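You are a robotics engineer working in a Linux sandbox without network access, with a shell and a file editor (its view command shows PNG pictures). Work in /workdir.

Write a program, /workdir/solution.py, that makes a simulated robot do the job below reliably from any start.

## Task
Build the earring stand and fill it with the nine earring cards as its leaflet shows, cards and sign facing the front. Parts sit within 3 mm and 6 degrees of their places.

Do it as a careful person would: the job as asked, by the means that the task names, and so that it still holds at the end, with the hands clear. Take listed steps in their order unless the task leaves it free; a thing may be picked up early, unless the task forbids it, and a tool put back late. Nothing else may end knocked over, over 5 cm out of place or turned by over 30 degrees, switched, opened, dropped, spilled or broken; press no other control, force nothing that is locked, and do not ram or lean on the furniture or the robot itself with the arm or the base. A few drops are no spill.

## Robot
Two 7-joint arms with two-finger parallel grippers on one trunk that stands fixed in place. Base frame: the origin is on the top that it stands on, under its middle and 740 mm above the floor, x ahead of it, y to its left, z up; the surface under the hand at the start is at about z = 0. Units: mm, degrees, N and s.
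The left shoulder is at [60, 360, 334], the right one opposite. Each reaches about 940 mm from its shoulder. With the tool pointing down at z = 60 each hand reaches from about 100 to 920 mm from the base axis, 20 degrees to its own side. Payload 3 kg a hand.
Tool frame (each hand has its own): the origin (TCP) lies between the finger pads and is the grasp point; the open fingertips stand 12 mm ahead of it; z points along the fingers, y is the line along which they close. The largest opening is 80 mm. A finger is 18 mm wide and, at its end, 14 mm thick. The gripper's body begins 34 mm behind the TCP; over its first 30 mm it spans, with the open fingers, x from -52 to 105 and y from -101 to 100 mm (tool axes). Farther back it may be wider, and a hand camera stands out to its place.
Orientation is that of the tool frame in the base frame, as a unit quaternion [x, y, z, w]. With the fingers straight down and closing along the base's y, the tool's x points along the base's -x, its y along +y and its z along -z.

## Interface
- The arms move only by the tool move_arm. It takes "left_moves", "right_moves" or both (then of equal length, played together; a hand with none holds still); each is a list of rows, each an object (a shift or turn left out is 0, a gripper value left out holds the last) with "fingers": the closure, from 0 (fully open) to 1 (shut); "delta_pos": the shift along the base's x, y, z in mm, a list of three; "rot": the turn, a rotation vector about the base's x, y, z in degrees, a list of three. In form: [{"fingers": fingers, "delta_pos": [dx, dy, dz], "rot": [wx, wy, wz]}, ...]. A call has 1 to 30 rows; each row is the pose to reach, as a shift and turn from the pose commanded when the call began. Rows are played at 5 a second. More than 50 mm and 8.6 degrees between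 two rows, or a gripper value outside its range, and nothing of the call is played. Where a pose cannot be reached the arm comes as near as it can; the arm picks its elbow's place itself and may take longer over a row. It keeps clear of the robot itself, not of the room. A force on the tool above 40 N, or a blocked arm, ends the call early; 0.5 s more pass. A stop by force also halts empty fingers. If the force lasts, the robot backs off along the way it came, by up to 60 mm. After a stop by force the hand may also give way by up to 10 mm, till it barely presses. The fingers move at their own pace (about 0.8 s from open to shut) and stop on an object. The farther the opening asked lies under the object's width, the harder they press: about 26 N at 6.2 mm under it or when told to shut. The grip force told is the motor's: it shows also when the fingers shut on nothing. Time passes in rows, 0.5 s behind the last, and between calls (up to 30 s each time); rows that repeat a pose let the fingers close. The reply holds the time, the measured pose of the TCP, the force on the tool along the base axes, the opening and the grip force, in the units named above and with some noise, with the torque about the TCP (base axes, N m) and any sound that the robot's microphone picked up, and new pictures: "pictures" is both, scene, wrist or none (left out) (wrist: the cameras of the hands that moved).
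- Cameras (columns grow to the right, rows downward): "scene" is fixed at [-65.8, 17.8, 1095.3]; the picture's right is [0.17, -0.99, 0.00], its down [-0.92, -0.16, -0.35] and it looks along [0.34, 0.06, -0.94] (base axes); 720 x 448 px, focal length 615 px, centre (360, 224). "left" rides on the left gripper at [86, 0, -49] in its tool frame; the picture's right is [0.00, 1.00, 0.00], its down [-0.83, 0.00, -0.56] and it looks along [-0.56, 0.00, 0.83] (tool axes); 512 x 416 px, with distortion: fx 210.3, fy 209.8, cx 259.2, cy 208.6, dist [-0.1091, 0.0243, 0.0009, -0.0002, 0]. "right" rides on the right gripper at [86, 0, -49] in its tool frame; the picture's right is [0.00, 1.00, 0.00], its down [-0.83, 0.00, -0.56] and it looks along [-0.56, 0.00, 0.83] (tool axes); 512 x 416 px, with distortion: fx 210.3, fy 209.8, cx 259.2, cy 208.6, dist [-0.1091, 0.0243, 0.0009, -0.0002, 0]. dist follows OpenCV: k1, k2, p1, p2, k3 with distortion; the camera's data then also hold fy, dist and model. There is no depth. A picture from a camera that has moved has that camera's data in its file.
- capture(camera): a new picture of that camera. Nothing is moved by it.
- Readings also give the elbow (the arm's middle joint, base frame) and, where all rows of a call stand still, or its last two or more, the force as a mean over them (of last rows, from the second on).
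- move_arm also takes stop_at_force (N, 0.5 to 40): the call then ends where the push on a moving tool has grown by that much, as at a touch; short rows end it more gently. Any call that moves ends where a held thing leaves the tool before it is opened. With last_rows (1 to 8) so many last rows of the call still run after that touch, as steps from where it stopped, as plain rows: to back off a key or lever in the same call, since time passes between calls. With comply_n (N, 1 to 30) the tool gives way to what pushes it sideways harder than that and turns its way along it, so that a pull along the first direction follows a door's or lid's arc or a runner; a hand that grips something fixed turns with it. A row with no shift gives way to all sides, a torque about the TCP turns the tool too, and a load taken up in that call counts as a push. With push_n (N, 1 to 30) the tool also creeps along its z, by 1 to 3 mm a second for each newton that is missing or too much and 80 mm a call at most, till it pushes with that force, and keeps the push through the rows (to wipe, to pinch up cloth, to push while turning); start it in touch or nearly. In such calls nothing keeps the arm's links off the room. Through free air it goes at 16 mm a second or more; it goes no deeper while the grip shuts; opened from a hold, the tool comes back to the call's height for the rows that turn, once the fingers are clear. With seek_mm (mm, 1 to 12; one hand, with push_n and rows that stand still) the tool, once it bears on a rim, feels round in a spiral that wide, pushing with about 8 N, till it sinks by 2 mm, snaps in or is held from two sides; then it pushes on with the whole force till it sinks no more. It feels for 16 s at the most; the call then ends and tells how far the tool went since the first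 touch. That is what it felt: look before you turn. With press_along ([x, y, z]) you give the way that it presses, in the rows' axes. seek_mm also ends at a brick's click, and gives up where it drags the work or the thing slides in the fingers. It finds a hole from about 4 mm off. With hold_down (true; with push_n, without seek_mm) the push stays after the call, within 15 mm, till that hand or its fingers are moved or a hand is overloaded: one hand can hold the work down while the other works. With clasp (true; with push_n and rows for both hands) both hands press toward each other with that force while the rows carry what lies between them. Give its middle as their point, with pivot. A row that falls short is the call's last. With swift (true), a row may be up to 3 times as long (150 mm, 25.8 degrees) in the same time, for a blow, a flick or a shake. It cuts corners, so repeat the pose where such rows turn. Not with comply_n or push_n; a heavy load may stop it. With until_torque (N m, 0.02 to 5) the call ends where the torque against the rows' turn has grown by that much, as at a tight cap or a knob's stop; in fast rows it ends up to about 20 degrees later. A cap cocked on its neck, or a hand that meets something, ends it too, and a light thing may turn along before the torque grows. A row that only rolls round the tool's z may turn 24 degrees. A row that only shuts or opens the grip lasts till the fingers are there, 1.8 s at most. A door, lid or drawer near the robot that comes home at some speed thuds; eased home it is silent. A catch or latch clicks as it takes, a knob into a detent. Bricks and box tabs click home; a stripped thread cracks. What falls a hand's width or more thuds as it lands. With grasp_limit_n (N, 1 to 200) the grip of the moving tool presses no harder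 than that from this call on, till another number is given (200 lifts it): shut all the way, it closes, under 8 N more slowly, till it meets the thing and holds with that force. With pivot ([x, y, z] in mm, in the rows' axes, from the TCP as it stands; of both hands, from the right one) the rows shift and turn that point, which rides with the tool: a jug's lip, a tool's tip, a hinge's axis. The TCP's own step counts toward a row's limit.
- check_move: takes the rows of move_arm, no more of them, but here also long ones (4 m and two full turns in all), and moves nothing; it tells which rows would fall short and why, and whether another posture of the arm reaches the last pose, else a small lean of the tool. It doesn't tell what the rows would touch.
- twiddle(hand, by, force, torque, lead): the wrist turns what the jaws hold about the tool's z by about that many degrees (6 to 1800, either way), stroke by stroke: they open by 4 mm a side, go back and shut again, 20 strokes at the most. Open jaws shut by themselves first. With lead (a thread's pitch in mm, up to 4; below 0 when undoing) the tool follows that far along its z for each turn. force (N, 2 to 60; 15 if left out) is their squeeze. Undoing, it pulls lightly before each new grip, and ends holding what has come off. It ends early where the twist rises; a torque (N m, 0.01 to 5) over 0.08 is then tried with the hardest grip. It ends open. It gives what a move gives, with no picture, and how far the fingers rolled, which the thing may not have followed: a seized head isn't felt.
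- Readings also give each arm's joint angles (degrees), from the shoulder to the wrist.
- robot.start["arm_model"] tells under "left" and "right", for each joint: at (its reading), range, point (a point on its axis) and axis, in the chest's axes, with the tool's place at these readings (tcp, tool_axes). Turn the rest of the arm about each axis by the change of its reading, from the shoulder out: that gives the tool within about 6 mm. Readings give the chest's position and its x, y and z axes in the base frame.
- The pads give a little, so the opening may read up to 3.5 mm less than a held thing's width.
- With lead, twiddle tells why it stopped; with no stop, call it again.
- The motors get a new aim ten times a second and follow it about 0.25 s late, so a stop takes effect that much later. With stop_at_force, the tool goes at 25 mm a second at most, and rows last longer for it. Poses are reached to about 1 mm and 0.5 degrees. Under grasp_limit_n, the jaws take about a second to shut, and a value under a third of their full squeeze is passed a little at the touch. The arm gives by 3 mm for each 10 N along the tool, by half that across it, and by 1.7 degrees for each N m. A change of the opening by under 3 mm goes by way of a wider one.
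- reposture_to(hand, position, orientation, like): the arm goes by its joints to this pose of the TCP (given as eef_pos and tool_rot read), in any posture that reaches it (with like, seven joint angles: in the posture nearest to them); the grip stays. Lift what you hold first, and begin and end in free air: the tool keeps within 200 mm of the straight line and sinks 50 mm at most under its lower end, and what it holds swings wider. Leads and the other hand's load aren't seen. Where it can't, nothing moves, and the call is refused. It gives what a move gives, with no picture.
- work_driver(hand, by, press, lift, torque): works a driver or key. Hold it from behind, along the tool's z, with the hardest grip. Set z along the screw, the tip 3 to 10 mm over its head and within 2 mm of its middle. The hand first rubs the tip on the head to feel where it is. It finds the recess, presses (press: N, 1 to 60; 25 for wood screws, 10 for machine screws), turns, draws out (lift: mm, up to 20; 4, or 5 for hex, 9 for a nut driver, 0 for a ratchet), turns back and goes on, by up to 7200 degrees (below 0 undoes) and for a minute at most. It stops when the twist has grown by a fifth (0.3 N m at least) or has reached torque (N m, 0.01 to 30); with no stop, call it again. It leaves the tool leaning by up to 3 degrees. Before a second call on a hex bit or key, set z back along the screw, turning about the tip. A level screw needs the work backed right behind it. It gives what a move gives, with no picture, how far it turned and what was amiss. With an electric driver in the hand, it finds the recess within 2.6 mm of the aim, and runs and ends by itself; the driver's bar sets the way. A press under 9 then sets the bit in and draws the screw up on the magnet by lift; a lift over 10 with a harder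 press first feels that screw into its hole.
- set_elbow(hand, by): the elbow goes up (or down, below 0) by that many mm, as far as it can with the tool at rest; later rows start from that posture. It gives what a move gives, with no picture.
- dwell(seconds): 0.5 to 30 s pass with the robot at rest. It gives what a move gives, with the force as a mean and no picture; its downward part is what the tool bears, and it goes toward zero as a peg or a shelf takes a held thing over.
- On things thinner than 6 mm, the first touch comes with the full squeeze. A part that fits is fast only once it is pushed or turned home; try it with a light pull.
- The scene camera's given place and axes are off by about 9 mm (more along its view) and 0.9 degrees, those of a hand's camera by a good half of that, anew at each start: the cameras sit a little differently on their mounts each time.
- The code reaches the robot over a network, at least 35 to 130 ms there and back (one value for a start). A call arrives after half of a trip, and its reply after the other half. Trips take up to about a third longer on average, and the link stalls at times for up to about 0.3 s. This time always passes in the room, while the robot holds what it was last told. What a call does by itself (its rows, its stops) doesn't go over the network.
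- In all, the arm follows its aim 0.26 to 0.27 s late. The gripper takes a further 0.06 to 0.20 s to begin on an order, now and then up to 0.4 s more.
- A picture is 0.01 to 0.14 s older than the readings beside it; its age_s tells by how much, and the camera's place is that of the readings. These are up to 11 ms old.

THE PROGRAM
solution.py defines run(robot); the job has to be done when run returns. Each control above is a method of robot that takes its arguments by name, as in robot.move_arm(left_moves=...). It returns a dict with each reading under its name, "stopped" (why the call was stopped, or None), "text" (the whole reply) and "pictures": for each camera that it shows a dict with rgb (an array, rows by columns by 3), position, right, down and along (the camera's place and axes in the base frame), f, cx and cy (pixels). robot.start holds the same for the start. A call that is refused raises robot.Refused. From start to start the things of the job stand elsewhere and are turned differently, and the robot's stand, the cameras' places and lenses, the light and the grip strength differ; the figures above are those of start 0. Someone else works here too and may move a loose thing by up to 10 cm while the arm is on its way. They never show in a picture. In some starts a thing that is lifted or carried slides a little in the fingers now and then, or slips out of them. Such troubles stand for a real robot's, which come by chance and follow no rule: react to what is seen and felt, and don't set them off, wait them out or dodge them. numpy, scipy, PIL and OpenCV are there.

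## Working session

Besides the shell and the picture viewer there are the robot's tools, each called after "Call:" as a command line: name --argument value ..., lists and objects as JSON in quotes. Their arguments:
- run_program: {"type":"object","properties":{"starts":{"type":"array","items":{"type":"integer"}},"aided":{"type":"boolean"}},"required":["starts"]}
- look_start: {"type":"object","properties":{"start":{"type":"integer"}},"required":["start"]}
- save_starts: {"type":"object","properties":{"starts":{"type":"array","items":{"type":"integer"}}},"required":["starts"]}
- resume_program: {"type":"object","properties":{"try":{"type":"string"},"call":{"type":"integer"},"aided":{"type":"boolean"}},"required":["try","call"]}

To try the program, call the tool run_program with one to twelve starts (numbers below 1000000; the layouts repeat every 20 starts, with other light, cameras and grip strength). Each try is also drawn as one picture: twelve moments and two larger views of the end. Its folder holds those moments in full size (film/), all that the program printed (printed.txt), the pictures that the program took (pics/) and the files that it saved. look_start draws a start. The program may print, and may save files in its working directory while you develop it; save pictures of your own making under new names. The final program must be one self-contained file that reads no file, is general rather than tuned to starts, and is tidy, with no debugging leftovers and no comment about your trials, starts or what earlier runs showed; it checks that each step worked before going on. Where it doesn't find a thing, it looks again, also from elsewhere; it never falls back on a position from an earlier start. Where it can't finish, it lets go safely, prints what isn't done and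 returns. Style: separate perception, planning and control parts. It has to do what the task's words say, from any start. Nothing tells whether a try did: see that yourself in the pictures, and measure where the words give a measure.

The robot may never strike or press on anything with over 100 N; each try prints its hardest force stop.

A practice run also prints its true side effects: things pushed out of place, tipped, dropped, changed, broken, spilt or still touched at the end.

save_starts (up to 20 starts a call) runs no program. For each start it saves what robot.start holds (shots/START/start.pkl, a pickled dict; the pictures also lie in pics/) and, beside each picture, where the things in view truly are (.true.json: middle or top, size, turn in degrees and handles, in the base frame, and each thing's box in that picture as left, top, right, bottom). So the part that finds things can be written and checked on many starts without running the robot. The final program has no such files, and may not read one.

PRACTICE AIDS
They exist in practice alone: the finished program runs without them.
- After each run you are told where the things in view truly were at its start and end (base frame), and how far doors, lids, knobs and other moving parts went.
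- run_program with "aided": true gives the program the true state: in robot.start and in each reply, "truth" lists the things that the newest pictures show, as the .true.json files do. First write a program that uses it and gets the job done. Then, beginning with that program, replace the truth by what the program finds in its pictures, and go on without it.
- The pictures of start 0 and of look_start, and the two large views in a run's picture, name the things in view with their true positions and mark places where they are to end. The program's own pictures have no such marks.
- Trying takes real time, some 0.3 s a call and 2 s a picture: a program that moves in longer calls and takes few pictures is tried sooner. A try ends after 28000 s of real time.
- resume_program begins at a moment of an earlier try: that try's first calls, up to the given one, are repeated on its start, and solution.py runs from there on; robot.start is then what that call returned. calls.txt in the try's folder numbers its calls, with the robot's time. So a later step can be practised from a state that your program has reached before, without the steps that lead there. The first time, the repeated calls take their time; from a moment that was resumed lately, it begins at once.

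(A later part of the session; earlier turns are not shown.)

```bash
cd /workdir; cat dev/src/10_shapes.py dev/src/40_control.py
```

```text
# ======================================================================================================
# Shapes. A part's origin is the middle of its foot; on the finished stand its x points to the back.
# ======================================================================================================

@dataclass
class Edges:
    """Points on convex edges, each with the edge's direction and the normals and widths of its two faces."""
    point: np.ndarray
    along: np.ndarray
    normals: np.ndarray
    widths: np.ndarray


def box_edges(span, sign):
    """The edges of a box (sign 1), or of a hollow (sign -1) that opens in any of its faces."""
    span, axes = np.reshape(span, (3, 2)).astype(float), np.eye(3)
    size = span[:, 1] - span[:, 0]
    for k, end_i, end_j in itertools.product(range(3), (0, 1), (0, 1)):
        i, j = (k + 1) % 3, (k + 2) % 3
        first, second = axes[i] * (2 * end_i - 1), axes[j] * (2 * end_j - 1)
        faces = ([((first, second), (size[j], size[i]))] if sign > 0 else
                 [((first, -second), (6.0, size[i])), ((-first, second), (size[j], 6.0))])
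        count = int(2.2 * np.sqrt(max(size[k] - 4, 0)))
        for place in span[k, 0] + 1.5 + (size[k] - 3) * (np.arange(count) + 0.5) / max(count, 1):
            point = axes[k] * place + axes[i] * span[i, end_i] + axes[j] * span[j, end_j]
            yield from ((point, axes[k], normals, widths) for normals, widths in faces)


def radial(degrees):
    return turn(z=degrees)[:3, 0]


def hole_edges(middle, radius):
    for angle in range(0, 360, 24):
        yield middle + radius * radial(angle), radial(angle + 90), (Z, -radial(angle)), (6.0, 12.0)


def rod_edges(radius, height):
    for angle in range(0, 360, 15):
        out = radial(angle)
        for z in np.linspace(3, height - 3, 30):
            yield radius * out + z * Z, Z, (radial(angle - 7.5), radial(angle + 7.5)), (45.0, 45.0)
        for z, normal in ((0.0, -Z), (height, Z)):
            yield (radius - 0.7) * out + z * Z, radial(angle + 90), (normal, out), (2 * radius, height)


@dataclass
class Marking:
    """Points on one face (holes, earrings, lettering) that differ in colour from the plain points near them."""
    normal: np.ndarray
    points: np.ndarray
    plain: np.ndarray


HALF_TURNS = ((180, 0, 0), (0, 180, 0), (0, 0, 180))


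class Shape:
    """A kind of thing: boxes, less hollows, of one material. Its flips are the turns about its middle
    that leave its outline as it is, so that only its markings tell them apart; its near flips change the outline
    but little. Its trim has other colours."""

    def __init__(self, material, boxes, hollows=(), edges=(), markings=(), flips=(), near_flips=(), trim=()):
        self.material, self.markings = material, markings
        self.core, self.hollows, self.trim = map(Solids.boxes, (boxes, hollows, trim))
        self.solids = Solids.join([self.core, self.trim])
        spans = np.reshape(boxes, (-1, 3, 2))
        self.low, self.high = spans[..., 0].min(0), spans[..., 1].max(0)
        self.middle, self.size = (self.low + self.high) / 2, self.high - self.low
        self.corners = lattice(*zip(self.low, self.high))
        self.flips, self.near_flips = ([turn_about(self.middle, *flip) for flip in kind] for kind in (flips, near_flips))
        rows = [row for span in boxes for row in box_edges(span, 1)]
        rows += [row for span in hollows for row in box_edges(span, -1)]
        self.edges = Edges(*map(np.array, zip(*self.convex(rows), *edges)))
        inner = np.random.default_rng(0).uniform(0.1, 0.9, (200, 3)) * (self.high - self.low) + self.low
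        self.inner = inner[self.holds(inner) & (self.trim.distances(inner) > 2).all(1)][:100]

    def holds(self, points):
        return ((self.core.distances(points) <= 0).any(1)) & ~(self.hollows.distances(points) <= 0).any(1)

    def convex(self, rows):
        point, _, normals, _ = map(np.array, zip(*rows))
        full = [self.holds(point + 0.1 * (a * normals[:, 0] + b * normals[:, 1])) for a in (-1, 1) for b in (-1, 1)]
        return itertools.compress(rows, full[0] & ~np.any(full[1:], axis=0))


def rod_shape(material, radius, height):
    shape = Shape(material, [(-radius, radius, -radius, radius, 0, height)])
    shape.edges = Edges(*map(np.array, zip(*rod_edges(radius, height))))
    shape.core = Solids.boxes([])
    return shape


def card_shape(material):
    front = Marking(-X, lattice([-2], both_ways(7, 9.5, 13.5, 16), (22, 24, 26)), lattice([-1], both_ways(6, 20), (13, 53)))
    return Shape(material, [(-0.75, 0.75, -25, 25, 0, 66)], markings=[front], flips=HALF_TURNS, near_flips=[(90, 0, 0)],
                 trim=[(-4.5, 0, -20, 20, 19, 49)])


STEPS = ((-47, 52), (0, 86), (47, 120))
CARD_PITCH = 59
CARD_AT_REST = shift(0.4) @ turn(y=-4.5)

BASE = Shape("walnut", [(-85, 85, -115, 115, 0, 26)],
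             [(-59.2, 42.2, 97 * side - 3.45, 97 * side + 3.45, 6, 26) for side in SIDES],
             [row for side in SIDES for row in hole_edges((70, 60 * side, 26), 6.3)],
             [Marking(Z, lattice((68, 72), both_ways(60), [26]), lattice([70], both_ways(45, 75), [26])),
              Marking(Z, lattice((-54, -48), both_ways(97), [26]), lattice([-51], both_ways(87, 107), [26]))],
             flips=[(0, 0, 180)])
CHEEK = Shape("birch", [(-50, 50, -3, 3, 0, 20), (-63.5, -24.7, -3, 3, 20, 52), (-24.7, 22.3, -3, 3, 20, 86),
                        (22.3, 63.5, -3, 3, 20, 120)], [(x - 9.5, x + 9.5, -3, 3, z - 8, z) for x, z in STEPS],
              near_flips=[(-127.3, 0, 127.3)])
RAIL = Shape("walnut", [(-9, 9, -112, 112, 0, 19)],
             [(-9, 9, 97 * side - 3.75, 97 * side + 3.75, 0, 5) for side in SIDES]
             + [(-2.7, 2.7, CARD_PITCH * k - 27, CARD_PITCH * k + 27, 9, 19) for k in (-1, 0, 1)],
             markings=[Marking(Z, lattice([0], both_ways(0, 15, 44, 59, 74), [18.5]),
                               lattice(both_ways(6), both_ways(0, 30, 59, 100), [19])),
                       Marking(-Z, lattice(both_ways(0, 4), both_ways(97), [1]), lattice([0], both_ways(87, 107), [0]))],
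             flips=[(0, roll, 0) for roll in (90, 180, 270)])
POST = rod_shape("birch", 6, 212)
SIGN = Shape("birch", [(-11, 11, -80, 80, 0, 36)],
             markings=[Marking(-X, lattice([-11], range(-66, 67, 12), (9, 27)), lattice([-11], both_ways(77), (2, 10, 18, 26, 34))),
                       Marking(-Z, lattice(both_ways(2), both_ways(58, 62), [0]), lattice([0], both_ways(20, 40), [0]))],
             flips=HALF_TURNS, near_flips=[(0, 90, 0)], trim=[(-11.1, -11, -74, 74, 3, 33)])
CARDS = {"hoop": card_shape("black"), "drop": card_shape("kraft"), "daisy": card_shape("white")}
HOLDER = Shape("grey", [(-95, 95, -40, 40, 0, 26)], trim=[(-75, 82, y - 4, y + 4, 25.9, 26) for y in both_ways(22)])
RACK = Shape("grey", [(-61.5, 61.5, -94.3, 94.3, 0, 17)], trim=[(x - 3, x + 3, -86, 86, 16.9, 17) for x in both_ways(0, 45)])
LEAFLET = Shape("white", [(-2, 150, -227, 227, 0, 315)])
LEAFLET_LEAN = 28

HAND = Solids.boxes([(-20, 20, -95, 95, -45, -35), (-24, 24, -102, 102, -82, -45), (-33, 33, -102, 102, -125, -82),
                     (-53, -20, -19, 19, -82, -45)])
CAMERA = Solids.boxes([(72, 111, -22, 22, -84, -46), (25, 80, -12, 12, -101, -68)])
FINGERTIP, FINGER_FLANK = 12.0, 9.0
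WIDEST = 80.0


def fixtures(wall):
    """The table, the camera's mast, the wall ahead, and the bounds that the arms keep to on the right and behind."""
    return Solids.boxes([(-500, 1500, -2000, 2000, -100, 0), (-80, 55, -55, 55, 0, 1200), (wall, 1500, -2000, 2000, 0, 2000),
                         (-500, 1500, -1500, -835, 0, 2000), (-1500, -330, -2000, 2000, 0, 2000)])


def finger_solids(opening, tip=FINGERTIP):
    spans = ((0, 14, -7, tip), (6, 21, -15, -7), (12, 27, -36, -15))
    return Solids.boxes([(-10, 10, side * (opening / 2 + inner), side * (opening / 2 + outer), back, front)
                         for side in SIDES for inner, outer, back, front in spans])


def hand_solids(opening, tip=FINGERTIP):
    return Solids.join([HAND, CAMERA, finger_solids(opening, tip)])


@dataclass(eq=False)
class Thing:
    """Something in the room. `carrier` is the block or the base that it stands in, and moves with."""
    name: str
    shape: Shape
    pose: np.ndarray
    carrier: "Thing" = None

    @property
    def middle(self):
        return carry(self.pose, self.shape.middle)

    @property
    def corners(self):
        return carry(self.pose, self.shape.corners)


def solids_of(things):
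    return Solids.join(thing.shape.solids.at(thing.pose) for thing in things)
# ======================================================================================================
# Control
# ======================================================================================================

TOUCHED, LOST, SHORT, LEANT = "as much as was asked", "left the tool", "out of reach", "leant on something"


def rows_to(start, goal, pace):
    """The rows of a straight move by `pace` mm a row, and two more in which the tool settles."""
    step = np.r_[goal[:3, 3] - start[:3, 3], six_of(goal @ inverse(start))[3:]]
    count = int(np.clip(np.ceil(max(length(step[:3]) / pace, length(step[3:]) / 3)), 1, 28))
    return [{"delta_pos": (step[:3] * share).tolist(), "rot": (step[3:] * share).tolist()}
            for share in np.minimum(np.arange(1, count + 3) / count, 1)]


def has_leant(arm, reply):
    return any(arm.hand in line and LEANT in line for line in reply["text"].splitlines())


class Driver:
    """Moves the arms, takes pictures and keeps the scene in step with the readings."""

    def __init__(self, robot):
        self.robot = robot
        start = robot.start
        arms = {hand: Arm(hand, Chain(start["arm_model"][hand], start["chest position"])) for hand in HANDS}
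        self.scene = Scene(arms)
        self.read(start)
        for arm in arms.values():
            arm.aim = arm.tool

    def read(self, reply):
        """Takes the readings over, and notices a load that is gone."""
        for hand, arm in self.scene.arms.items():
            arm.tool = pose_of(reply[hand + "_eef_pos"], Rotation.from_quat(reply[hand + "_tool_rot"]).as_matrix())
            arm.joints = np.array(reply[hand + "_joint angles"], float)
            arm.opening = reply[hand + "_width"]
            arm.force = np.array(reply.get(hand + "_mean force", reply[hand + "_wrist_force"]))
        if arm := self.scene.loaded_arm():
            part = arm.load
            part.pose = arm.tool @ arm.grip
            if arm.opening < 0.4 * part.shape.size.min():
                arm.load, part.pose = None, shift(z=-part.corners[:, 2].min()) @ part.pose
                raise Trouble(f"the {part.name} slipped out of the fingers")

    def hindrance(self, reply, arm, goal):
        """Reads the reply to a move. Returns what stopped the move or cut it short, or None."""
        hindrance = reply["stopped"] or (SHORT if SHORT in reply["text"] else None)
        try:
            self.read(reply)
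        finally:
            arm.aim = arm.tool if hindrance else goal
        if hindrance and LOST in hindrance:
            self.rest(1.0)
        return hindrance

    def play(self, arm, rows, goal, **options):
        return self.hindrance(self.robot.move_arm(**{arm.hand + "_moves": rows}, **options), arm, goal)

    def turn_joints(self, arm, joints):
        tool = arm.chain.tools(joints)[0]
        reply = self.robot.reposture_to(hand=arm.hand, position=tool[:3, 3].tolist(), like=joints.tolist(),
                                        orientation=Rotation.from_matrix(tool[:3, :3]).as_quat().tolist())
        if hindrance := self.hindrance(reply, arm, tool):
            return hindrance
        return LEANT if has_leant(arm, reply) and has_leant(arm, self.robot.dwell(seconds=0.5)) else None

    def rest(self, seconds=0.5):
        self.read(self.robot.dwell(seconds=seconds))

    def look(self, arm):
        return self.view_in(self.robot.capture(camera=arm.hand), arm)

    def view_in(self, reply, arm):
        picture = reply["pictures"][arm.hand]
        axes = Rotation.from_matrix(np.transpose([picture[key] for key in ("right", "down", "along")])).as_matrix()
        tool = pose_of(arm.tool[:3, 3], axes @ GIVEN_MOUNT[:3, :3].T)
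        own = Solids.join([HAND, finger_solids(arm.opening)]).at(tool)
        cover = Solids.join([own, Solids.balls(arm.chain.foot()), self.scene.partner(arm).solids()])
        return View(picture, tool, arm.mount, cover, table_colour_in(self.robot.start["pictures"][arm.hand]))

    def reposture(self, arm, joints, halvings=3):
        """Turns the joints evenly to a posture, in smaller steps if that is refused. Tells whether the arm got there.
        An arm that meets something goes back."""
        start = arm.joints
        try:
            hindrance = self.turn_joints(arm, joints)
        except self.robot.Refused:
            return halvings > 0 and all(self.reposture(arm, step, halvings - 1) for step in ((start + joints) / 2, joints))
        if hindrance and LOST not in hindrance:
            arm.knocks.append(arm.joints)
            with contextlib.suppress(self.robot.Refused):
                self.turn_joints(arm, start)
            raise Knock(f"the {arm.hand} arm was stopped on its way")
        return not hindrance and arm.chain.are_alike(arm.joints, joints)

    def travel(self, arm, goal):
        """Takes the arm to a posture through free air. Tells whether it got there."""
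        barred = []
        while len(barred) < 4:
            route = Router(self.scene, arm, goal, barred).route()
            if route is None:
                break
            legs = itertools.pairwise([arm.joints, *route])
            missed = next((leg for leg in legs if not self.reposture(arm, leg[1])), None)
            if missed is None:
                return True
            barred.append(missed)
        return False

    def go(self, arm, goal):
        if not self.travel(arm, goal):
            raise Trouble(f"the {arm.hand} arm finds no way")

    def glide(self, arm, goal, pace=6.0, guard=None):
        """Moves the tool straight to a pose, by `pace` mm a row. Tells whether a push of `guard` N stopped it."""
        start = arm.aim
        hindrance = self.play(arm, rows_to(start, goal, pace), goal, **({"stop_at_force": guard} if guard else {}))
        if hindrance and TOUCHED in hindrance:
            way = unit((goal - start)[:3, 3])
            on_line = pose_of(start[:3, 3] + way * dot(way, (arm.tool - start)[:3, 3]), arm.tool[:3, :3])
            arm.aim = on_line if apart(on_line, arm.tool)[0] < 2 else arm.tool
            return True
        if hindrance and LOST in hindrance:
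            return self.glide(arm, goal, pace, guard)
        if hindrance or max(apart(arm.tool, goal)) > 6:
            raise Knock(f"the {arm.hand} hand did not get through")
        return False

    def feel_slope(self, arm):
        """Presses the load lightly onto what it has met. Returns the way in which that pushes it aside:
        zero if it stands on a flat, None if it has come free."""
        start = arm.aim
        for down in (1.2, 2.4):
            self.glide(arm, shift(z=-down) @ start, 0.6)
            self.rest()
            if arm.force[2] > 2:
                break
        push = arm.force * (1, 1, 0)
        if arm.force[2] < 0.8:
            return None
        self.glide(arm, shift(z=0.5) @ start)
        return unit(push) * (length(push) > 0.5)

    def feel_seat(self, arm):
        """Tells whether the load stands on something, or does so a little lower down."""
        return arm.force[2] > 1.5 or self.glide(arm, shift(z=-2.5) @ arm.aim, 0.5, guard=2) or arm.force[2] > 1.5

    def set_fingers(self, arm, opening):
        for _ in range(2):
            if abs(opening - arm.opening) < 1 or not self.play(arm, [{"fingers": 1 - opening / WIDEST}] * 2, arm.aim):
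                return

    def grip(self, arm, part, grasp):
        """Shuts the fingers on the part, which they bring to their middle, and checks its width."""
        off = six_of(inverse(gripping_pose(part, grasp)) @ arm.tool) * (1, 0, 1, 0, 1, 0)
        self.set_fingers(arm, 0)
        if not max(grasp.width - 3.5, 0.4 * grasp.width) < arm.opening < grasp.width + 2.5:
            self.set_fingers(arm, grasp.opening)
            raise Trouble(f"the fingers missed the {part.name}")
        self.scene.partner(arm).load = part.carrier = None
        arm.load, arm.grasp, arm.grip = part, grasp, inverse(grasp.pose @ motion(off))

    def release(self, arm, part, retreat):
        """Opens the fingers, well clear of the part if there is room for that on the way to the retreat."""
        obstacles = self.scene.obstacles(arm, [part])
        way = [between(arm.tool, retreat, share) for share in np.linspace(0, 1, 7)]
        openings = np.minimum(arm.grasp.width + np.array([40, 26, RELEASE]), WIDEST).tolist()
        roomy = (opening for opening in openings if hand_room(finger_solids(opening), way, obstacles).min() > 5)
        arm.load = None
        self.set_fingers(arm, next(roomy, openings[-1]))

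    def park(self, arm):
        return arm.chain.are_alike(arm.joints, PARKED) or self.travel(arm, PARKED)

    def make_way_for(self, arm):
        """Parks the other arm. This one steps aside for it if need be."""
        partner = self.scene.partner(arm)
        if not (self.park(partner) or self.park(arm) and self.park(partner)):
            raise Trouble(f"the {partner.hand} arm finds no way aside")

    def aim_camera(self, arm, sights, subjects=(), partner_postures=None):
        """Takes the hand's camera to where it comes near one of the wishes. Tells whether it got there."""
        options = heapq.merge(*(viewpoints(self.scene, arm, sight, subjects, partner_postures) for sight in sights), key=cost_of)
        return any(self.travel(arm, joints) for _, joints in itertools.islice(options, 5))

    def clear_look(self, arm):
        """A picture from where the hand is, once it is at rest, with empty fingers wide open if there is room."""
        roomy = hand_room(finger_solids(WIDEST), [arm.tool], self.scene.obstacles(arm))[0] > 8
        if roomy and not arm.load and arm.opening < WIDEST - 2:
            self.set_fingers(arm, WIDEST)
        else:
            self.rest()
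        return self.look(arm)
```

```bash
cd /workdir; cat dev/src/50_survey.py; cat dev/x_debug.py dev/x_job.py dev/x_go.py dev/mkres.py dev/build.sh; ls runs/037_start78 | head -80
```

```text
# ======================================================================================================
# The job
# ======================================================================================================

# Until the table has been seen, the arms keep out of where the tallest parts and the leaflets could be.
UNSEEN = Solids.boxes([(190, 900, -1000, 1000, 0, 225), (550, 900, -1000, 1000, 0, 285)])
KIT = {BASE: 1, HOLDER: 1, RACK: 1, RAIL: 3, SIGN: 1}
WIDER = (0, 1, 3, 8, 8)
OVERVIEW = 410, (560, 170)
ALL_ROUND = ((0, 85), (50, 50), (-50, 50), (180, 55))


class Survey:
    """Finds the kit, the leaflets and how the cameras sit on the hands, and finds things again that have moved."""

    def __init__(self, driver):
        self.driver, self.scene, self.views, self.vouched = driver, driver.scene, [], None
        self.mounts = [arm.mount for arm in self.scene.arms.values()]
        self.other_angles = itertools.cycle(((0, 0), (40, -8), (-40, -15)))

    def take(self, sights_of):
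        """Each arm in turn takes the pictures that sights_of(arm) wishes for."""
        views = []
        for arm in sorted(self.scene.arms.values(), key=lambda arm: -length(arm.joints - PARKED)):
            self.driver.make_way_for(arm)
            views += [self.driver.clear_look(arm) for sight in sights_of(arm) if self.driver.aim_camera(arm, [sight])]
        self.views += views
        return views

    def overview(self, x, ys):
        return self.take(lambda arm: [Sight((x, y * arm.side, 0), 0, 90, 440, swing=10, roll_cost=2) for y in ys])

    def circle(self, base, wishes):
        def sights(arm):
            ahead = base.middle - arm.chain.shoulder
            azimuth = np.degrees(np.arctan2(ahead[1], ahead[0]))
            return [Sight(carry(base.pose, BASE.corners[1::2] + 2 * Z), azimuth + swung, dip, distance, 20, roll, 4)
                    for swung, dip, distance, roll in wishes]
        return self.take(sights)

    def missing(self, shape):
        return KIT[shape] - sum(thing.shape is shape for thing in self.scene.things)

    def find_all(self, shapes):
        """Finds the things of these shapes, looking from further places while one is missing."""
        builders = {BASE: base_at, HOLDER: holder_at, RACK: lambda pose: rack_at(pose, self.views),
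                    RAIL: lambda pose: [Thing("rail", RAIL, pose)], SIGN: lambda pose: [Thing("sign", SIGN, pose)]}
        for x, ys in ((0, ()), (300, (700, 370, 40)), (520, (650, 330, 10))):
            if ys:
                self.overview(x, ys)
            chart = Chart(self.views)
            for shape in shapes:
                spots = chart.spots(shape)
                for _ in range(self.missing(shape)):
                    yaws = (0, 180) if shape is HOLDER else (0,)
                    self.scene.things += find(builders[shape], spots, self.views, self.scene.things, yaws)
            if not any(map(self.missing, shapes)):
                return
        raise Trouble("a part of the kit was not found")

    def looks_at(self, point, distance, directions, subjects):
        """Yields a picture of the point from each direction (azimuth and dip), by the hand that gets there best."""
        for direction in directions:
            sight = Sight(point, *direction, distance)
            costs = {arm: cost_of(next(viewpoints(self.scene, arm, sight, subjects, [PARKED]), [np.inf])) + 9 * bool(arm.load)
                     for arm in self.scene.arms.values()}
            for arm in sorted(costs, key=costs.get):
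                self.driver.make_way_for(arm)
                if self.driver.aim_camera(arm, [sight], subjects):
                    yield self.driver.clear_look(arm)
                    break

    def is_in_place(self, thing, views):
        """Finds the thing's group again. Tells whether that took no further pictures and it is where it was.
        If further pictures show it where it was after all, they vouch for it the next time."""
        group, before = self.scene.group(thing), thing.pose
        vouched, self.vouched = self.vouched is thing, None
        freedom = Freedom(group, shift(*group[0].middle[:2]), on_table(3, 1.5))
        if locate(freedom, views, self.scene.things, widenings=WIDER) > FOUND or vouched:
            return max(apart(before, thing.pose)) < 5
        self.find_moved(thing)
        self.vouched = thing if max(apart(before, thing.pose)) < 5 else None
        return False

    def find_moved(self, thing):
        """Finds the group of a thing that has been moved on the table."""
        group = self.scene.group(thing)
        carrier, others = group[0], [other for other in self.scene.things if other not in group]
        attitude = turn(z=-heading(carrier.pose)) @ shift(*-carrier.pose[:3, 3]) @ carrier.pose

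        def build(pose):
            return [replace(member, pose=pose @ inverse(carrier.pose) @ member.pose) for member in group]

        views = []
        for view in self.looks_at(carrier.middle, 350, ALL_ROUND, self.scene.things):
            views.append(view)
            chart = Chart(views, carrier.middle[:2] - 280, carrier.middle[:2] + 280)
            spots = (min(spot, spun(spot, 180), key=lambda pose: apart(pose, carrier.pose)[1])
                     for spot in chart.spots(carrier.shape, attitude))
            found = find(build, spots, views, others)
            if found:
                for member, copy in zip(group, found):
                    member.pose = copy.pose
                return
        if carrier.shape not in HANDLING:
            raise Trouble(f"the {carrier.name} is not to be found")
        self.find_fallen(thing)

    def find_fallen(self, part, guesses=()):
        """Finds a part that may lie or lean anyhow. A pose is believed once pictures from nearby bear it out."""
        things, views, before = self.scene.things, [], part.pose
        others = [thing for thing in things if thing is not part]
        for distance in (240, 420):
            views += self.looks_at(part.middle, distance, np.add(ALL_ROUND, next(self.other_angles)), things)
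            chart = Chart(views, part.middle[:2] - 1.2 * distance, part.middle[:2] + 1.2 * distance)
            poses = itertools.chain([part.pose, *guesses], likely_poses(part, chart, others, self.scene.fixtures))
            for part.pose in views and best_fits(part, poses, views, things)[:3]:
                near = list(self.looks_at(part.middle, 130 + part.shape.size.max() / 3, ALL_ROUND[:3], [part]))
                if locate(anyhow(part), near + views[-4:], things, widenings=(0, 1)) > FOUND:
                    settle_flip(part, near + views, things, margin=0.1)
                    return
            part.pose = before
        raise Trouble(f"the {part.name} is not to be found")

    def look_over(self, without):
        """Finds all the loose things of the kit again but one."""
        views = self.overview(*OVERVIEW)
        for thing in self.scene.things:
            if not thing.carrier and thing is not without and thing.shape is not LEAFLET:
                self.is_in_place(thing, best_views(views, thing.corners))

    def read_sign(self, sign):
        """Looks at the sign's sides until it is clear which one is lettered."""
        directions = [(heading(sign.pose) + azimuth, 45) for azimuth in (0, 180, 35, 145)]
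        views = []
        for view in self.looks_at(carry(sign.pose, SIGN.inner[:12]), 190, directions, [sign]):
            if self.is_in_place(sign, [view]):
                views.append(view)
            if settle_flip(sign, views, self.scene.things, margin=0.02, upright=True) > 0.2:
                return

    def run(self):
        scene = self.scene
        first = [self.driver.view_in(self.driver.robot.start, arm) for arm in scene.arms.values()]
        scene.fixtures = Solids.join([fixtures(Chart(first).far_edge() - 15), UNSEEN])
        self.overview(*OVERVIEW)
        self.find_all([BASE])
        base = scene.things[0]
        self.circle(base, ((0, 80, 340, 90), (0, 75, 340, 270), (0, 65, 420, 0)))
        for _ in range(2):
            calibrate(base, self.views, self.mounts)
        chart = Chart(self.views)
        scene.things += chart.leaflets()
        self.find_all([HOLDER, RACK, RAIL, SIGN])
        known = Solids.join([solids_of(scene.things), *(Solids.balls(arm.chain.foot()) for arm in scene.arms.values())])
        scene.fixtures = Solids.join([fixtures(chart.far_edge() - 5), chart.clutter(known)])
        self.circle(base, ((-40, 45, 200, 180), (0, 75, 170, 90), (40, 45, 200, 180)))
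        calibrate(base, self.views, self.mounts)
        self.read_sign(next(thing for thing in scene.things if thing.shape is SIGN))
        return base
import os,re,pickle,time,traceback
np.set_printoptions(suppress=True,precision=2,linewidth=200)
DBG=dict(views=[],fits=[],marks=[],truth=[]); _out=open('dbg.txt','w')
def P(*a): print(re.sub(r'\[ ','[',re.sub(' +',' ',' '.join(map(str,a)))),file=_out,flush=True)
def _shape(s):
    for k,v in {**globals(),**CARDS}.items():
        if v is s: return k
    return tuple(np.c_[s.low,s.high].ravel())
def _things(T): return [(t.name,_shape(t.shape),t.pose.copy()) for t in T]
def snap(tag):
    sc=DBG.get('scene')
    if not sc: return
    ix=lambda t: sc.things.index(t) if t in sc.things else None
    DBG.setdefault('snaps',[]).append(dict(tag=tag,things=_things(sc.things),carriers=[ix(t.carrier) for t in sc.things],fixtures=vars(sc.fixtures),place=DBG.get('place'),
        parts=[ix(p.part) for p in itertools.chain(*getattr(DBG.get('builder'),'steps',[]))],
        arms={h:dict(mount=a.mount.copy(),tool=a.tool,aim=a.aim,joints=a.joints,opening=a.opening,load=ix(a.load),grip=a.grip,grasp=a.grasp and vars(a.grasp)) for h,a in sc.arms.items()}))
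    return len(DBG['snaps'])-1
class _Robot:
    def __init__(s,r): s.r=r; s.start=r.start; s.Refused=r.Refused; s.n=0; s.t=0; s.last=r.start
    def __getattr__(s,k):
        def f(**kw):
            s.n+=1; rec=dict(n=s.n,k=k,kw=kw,before={h:s.last[h+'_joint angles'] for h in HANDS},snap=len(DBG.get('snaps',[]))-1); DBG.setdefault('calls',[]).append(rec)
            try: rep=getattr(s.r,k)(**kw)
            except s.r.Refused as e: P('REFUSED',s.n,k,str(e)[:200],kw.get('hand'),s.last.get(kw.get('hand','')+'_joint angles'),np.round(kw.get('like',0),1).tolist()); raise
            s.t=rep.get('t',s.t); s.last={**s.last,**rep}
            rec.update(after={h:s.last[h+'_joint angles'] for h in HANDS},t=s.t,stopped=rep.get('stopped'),short=re.findall('arm would meet [^;]*',rep['text']))
            if k=='reposture_to' and not rep['stopped'] and DBG.get('scene') and np.abs(np.diff(DBG['scene'].arms[kw['hand']].chain.balls(np.array([kw['like'],rec['after'][kw['hand']]])),axis=0)).max()>25: P('NOTE unlike',s.n,np.round(kw['like']),np.round(rec['after'][kw['hand']]))
            if rep.get('stopped') and 'as much as was asked' not in rep['stopped']: P('STOPPED',s.n,k,rep['stopped'][:200])
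            odd=[l for l in rep['text'].splitlines() if not l.startswith(('left_','right_','chest','t:','stopped','left joints allow','stops so far','right joints allow','head pan')) and k!='capture']
            if odd: P('TEXT',s.n,k,' | '.join(odd)[:200])
            if k=='capture' and 'truth' in rep: DBG['truth'].append((len(DBG['views']),rep['truth']))
            return rep
        return f
_look=Driver.look
def look(s,arm):
    v=_look(s,arm); v.index=len(DBG['views']); v.hand=arm.hand
    DBG['views'].append(dict(hand=arm.hand,call=s.robot.n,pic={k:x for k,x in v.picture.items() if k!='rgb'},tool=v.tool,cover=vars(v.cover))); DBG['scene']=s.scene
    return v
Driver.look=look
_locate=locate
def locate(freedom,views,things,anchors=(),*m,**k):
    T=list(dict.fromkeys([*freedom.things,*things,*anchors]))
    rec=dict(before=_things(T),n=len(freedom.things),frame=freedom.frame,spread=freedom.spread,loose=freedom.loose,views=[v.index for v in views],anchors=[T.index(a) for a in anchors],mounts=[v.mount.copy() for v in views],slack0=[v.slack for v in views])
    a=_locate(freedom,views,things,anchors,*m,**k)
    rec.update(six=freedom.six,slack=[v.slack for v in views],agreed=a); DBG['fits'].append(rec)
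    P(f'   fit{len(DBG["fits"])-1}',freedom.things[0].name,rec['views'],freedom.six,'agree %.2f doubt %.2f'%(a,freedom.doubt()))
    return a
def wrap(owner,name,show):
    f=getattr(owner,name) if owner else globals()[name]
    def g(*a,**k):
        r=f(*a,**k); show(r,*a,**k); return r
    setattr(owner,name,g) if owner else globals().__setitem__(name,g)
def debugged(main):
    def run(robot):
        r=_Robot(robot)
        try: main(r)
        except Exception as e: P('CRASH',traceback.format_exc()); print('CRASH',repr(e))
        finally:
            snap('end'); sc=DBG.pop('scene',None); DBG.pop('builder',None)
            if sc: DBG.update(things=_things(sc.things),mounts={h:a.mount for h,a in sc.arms.items()},start={k:v for k,v in robot.start.items() if k!='pictures'})
            P('END cpu %.0f s, %d views, %d calls, t %.0f'%(time.process_time(),len(DBG['views']),r.n,r.t))
            pickle.dump(DBG,open('dbg.pkl','wb'))
    return run
def _pre(owner,name,show):
    f=getattr(owner,name)
    def g(*a,**k):
        show(*a,**k)
        try: return f(*a,**k)
        except Trouble as e:
            if not hasattr(e,'told'): e.told=1; P('TROUBLE in',name,e,'snap',snap('trouble'))
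            raise
    setattr(owner,name,g)
def _g(g): return 'grasp %s %s w%g r%g'%(g.pose[:3,3],g.pose[:3,2],g.width,g.rock)
def _at(s): return 'call %d t %.0f snap %s'%(s.driver.robot.n,s.driver.robot.t,snap('at'))
_pre(Builder,'fill',lambda s,p:p.part or (DBG.update(place=p.name,builder=s),P('==',p.name,_at(s))))
_pre(Builder,'advance',lambda *a:0)
_pre(Builder,'inspect',lambda s:P('== inspect',_at(s)))
_pre(Builder,'fetch',lambda s,t,a,g,r:P(' FETCH',t.name,t.pose[:3,3],a.hand,_g(g),'cost %.1f'%r.cost,r.postures[1].round(),_at(s)))
_pre(Builder,'hand_over',lambda s,a,g,gi,ta:P(' HANDOVER from',a.hand,_g(g),'at',gi.tools[1][:3,3],'cost %.1f %.1f'%(gi.cost,ta.cost),_at(s)))
_pre(Builder,'deliver',lambda s,a,p,r:P(' DELIVER',a.hand,len(r.tools),'cost %.1f'%r.cost,r.postures[1].round(),_at(s)))
_pre(Builder,'set_down',lambda s,a:P('NOTE set_down',a.hand,_at(s)))
_pre(Survey,'find_moved',lambda s,t:P('NOTE find_moved',t.name,t.middle,_at(s)))
_pre(Survey,'find_fallen',lambda s,t,*a:P('NOTE find_fallen',t.name,t.middle,_at(s)))
wrap(Survey,'find_fallen',lambda r,s,t,*a:P('NOTE found',t.name,t.middle.round(1),'x',t.pose[:3,0],'z',t.pose[:3,2],_at(s)))
wrap(Survey,'find_moved',lambda r,s,t,*a:P('NOTE found',t.name,t.middle.round(1),round(heading(t.pose))))
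wrap(Builder,'lower',lambda r,s,a,p,o:P(' LOWER',r,'h %.1f'%p.height_of(a.load)))
wrap(Place,'holds',lambda r,s,t:P(' holds' if r else 'NOTE not seated',six_of(inverse(s.seat())@t.pose@s.turn_of(t))))
_flip=settle_flip
def settle_flip(t,views,things,margin=0.,**k):
    b=t.pose; ev=np.array([marking_evidence(t,b@f,views,things) for f in (shift(),*t.shape.flips)]); r=_flip(t,views,things,margin,**k)
    if len(ev)>1: P('   flips' if b is t.pose else 'NOTE flipped',t.name,[v.index for v in views][-4:],ev)
    return r
def _glide(r,s,arm,goal,pace=12,guard=None,**k):
    if guard: P('  glide',s.robot.n,arm.hand[0],'TOUCH' if r else '','togo',(goal-arm.tool)[:3,3],'off',(arm.tool-arm.aim)[:3,3],six_of(arm.tool@inverse(arm.aim))[3:],'F',s.robot.last[arm.hand+'_wrist_force'],'w',arm.opening)
wrap(Driver,'glide',_glide)
wrap(Driver,'grip',lambda r,s,arm,p,g:P('  grip',arm.opening,'F',s.robot.last[arm.hand+'_wrist_force'],s.robot.last[arm.hand+'_torque']))
wrap(Router,'route',lambda r,s: r is None and P('  NOROUTE',s.ends[0].round(),s.ends[1].round().tolist(),'snap',snap('noroute')))
wrap(Driver,'aim_camera',lambda r,s,arm,*a,**k: r or P('  NOVIEW',arm.hand,'snap',snap('noview')))
wrap(Driver,'feel_slope',lambda r,s,arm:P('  FEEL',r))
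_pre(Builder,'examine',lambda s,a,*p:p or P('NOTE examine',a.hand,_at(s)))
wrap(Driver,'rest',lambda r,s,*a:[P('  meanF',a.hand[0],a.force) for a in s.scene.arms.values() if length(a.force)>1.2])
run=debugged(run)
def _true(r,s,t,*a):
    T=[x for x in (DBG['truth'][-1][1] if DBG['truth'] else []) if all(w in x['name'] for w in t.name.split())]
    if T: x=min(T,key=lambda x:length(t.middle-x['centre'])); P('NOTE truly',x['centre'],x['yaw'],x['tilt'],'off %.0f'%length(t.middle-x['centre']))
wrap(Survey,'find_fallen',_true)
wrap(Driver,'feel_seat',lambda r,s,arm:r or P('NOTE no seat felt',arm.force))
_pre(Survey,'look_over',lambda s,*a:P('NOTE look_over',_at(s)))
_pre(Builder,'straighten',lambda s,p,t,a,r:P('NOTE straighten',p.name,a.hand,'cost %.1f'%r.cost,_at(s)))
def _go(robot):
    b,place=restore(robot)
    try:
        for step in b.steps:
            todo=[p for p in step if not p.part]
            for p in easiest_order(b.scene,todo)[1]: b.fill(p)
            if todo or place in step:
                for _ in range(3):
                    if b.inspect(): break
    except Trouble as e: print('Stopping',e)
    finally: b.wind_up()
run=debugged(_go)
# mkres.py RUN:SNAP ... -> dev/x_res.py : restores the scene of the snapshot whose joints match robot.start
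from dlib import *
import base64,zlib
S=[]
for a in sys.argv[1:]:
    n,k=a.split(':'); r=Run(n); S.append(dict(e=r.d['snaps'][int(k)],start={k:r.d['start'][k] for k in('arm_model','chest position')},tc={h:r.tc(h) for h in HANDS},js=[c['after'] for c in r.d['calls'] if 'after' in c and abs(c['snap']-int(k))<2]))
open('/workdir/dev/x_res.py','w').write('import base64,zlib\n_S=pickle.loads(zlib.decompress(base64.b64decode(%r)))\n'%base64.b64encode(zlib.compress(pickle.dumps(S)))+'''
def restore(robot):
    s=min(_S,key=lambda s:min(sum(np.abs(np.subtract(j[h],robot.start[h+'_joint angles'])).sum() for h in HANDS) for j in s['js'])); e=s['e']
    robot.start={**s['start'],**robot.start,'pictures':s['tc']}; globals()['table_colour_in']=lambda c,*a,_f=table_colour_in:_f(c,*a) if isinstance(c,dict) else c
    d=Driver(robot); b=Builder(d); sc=d.scene
    sh=lambda k:Shape('white',[k]) if isinstance(k,tuple) else CARDS[k] if k in CARDS else globals()[k]
    sc.things=[Thing(n,sh(k),p.copy()) for n,k,p in e['things']]; sc.fixtures=Solids(**e['fixtures']); g=lambda i:None if i is None else sc.things[i]
    for t,c in zip(sc.things,e['carriers']): t.carrier=g(c)
    for h,a in e['arms'].items(): vars(sc.arms[h]).update(mount=a['mount'],grip=a['grip'],load=g(a['load']),grasp=a['grasp'] and Grasp(**a['grasp']))
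    b.base=sc.things[0]; b.steps=leaflet_steps(b.base); places=list(itertools.chain(*b.steps))
    for p,i in zip(places,e['parts']): p.part=g(i)
    DBG.update(scene=sc,builder=b,place=e['place']); d.rest()
    if a:=sc.loaded_arm(): b.touched=a.load
    return b,next(p for p in places if p.name==e['place'])
''')
#!/bin/bash
# build.sh            -> solution.py (final form) and dev/sol.py (importable copy)
# build.sh EXTRA.py.. -> the same with development extras appended to solution.py
cd /workdir
python3 - "$@" <<'PY'
import sys,glob
t="\n\n".join(open(f).read().rstrip("\n")+"\n" for f in sorted(glob.glob('dev/src/*.py')))
open('dev/sol.py','w').write(t)
if sys.argv[1:]!=['lib']:
    open('solution.py','w').write(t+"".join("\n\n"+open(f).read() for f in sys.argv[1:]))
PY
calls.txt
dbg.pkl
dbg.txt
film
film.png
pics
printed.txt
solution.py
```

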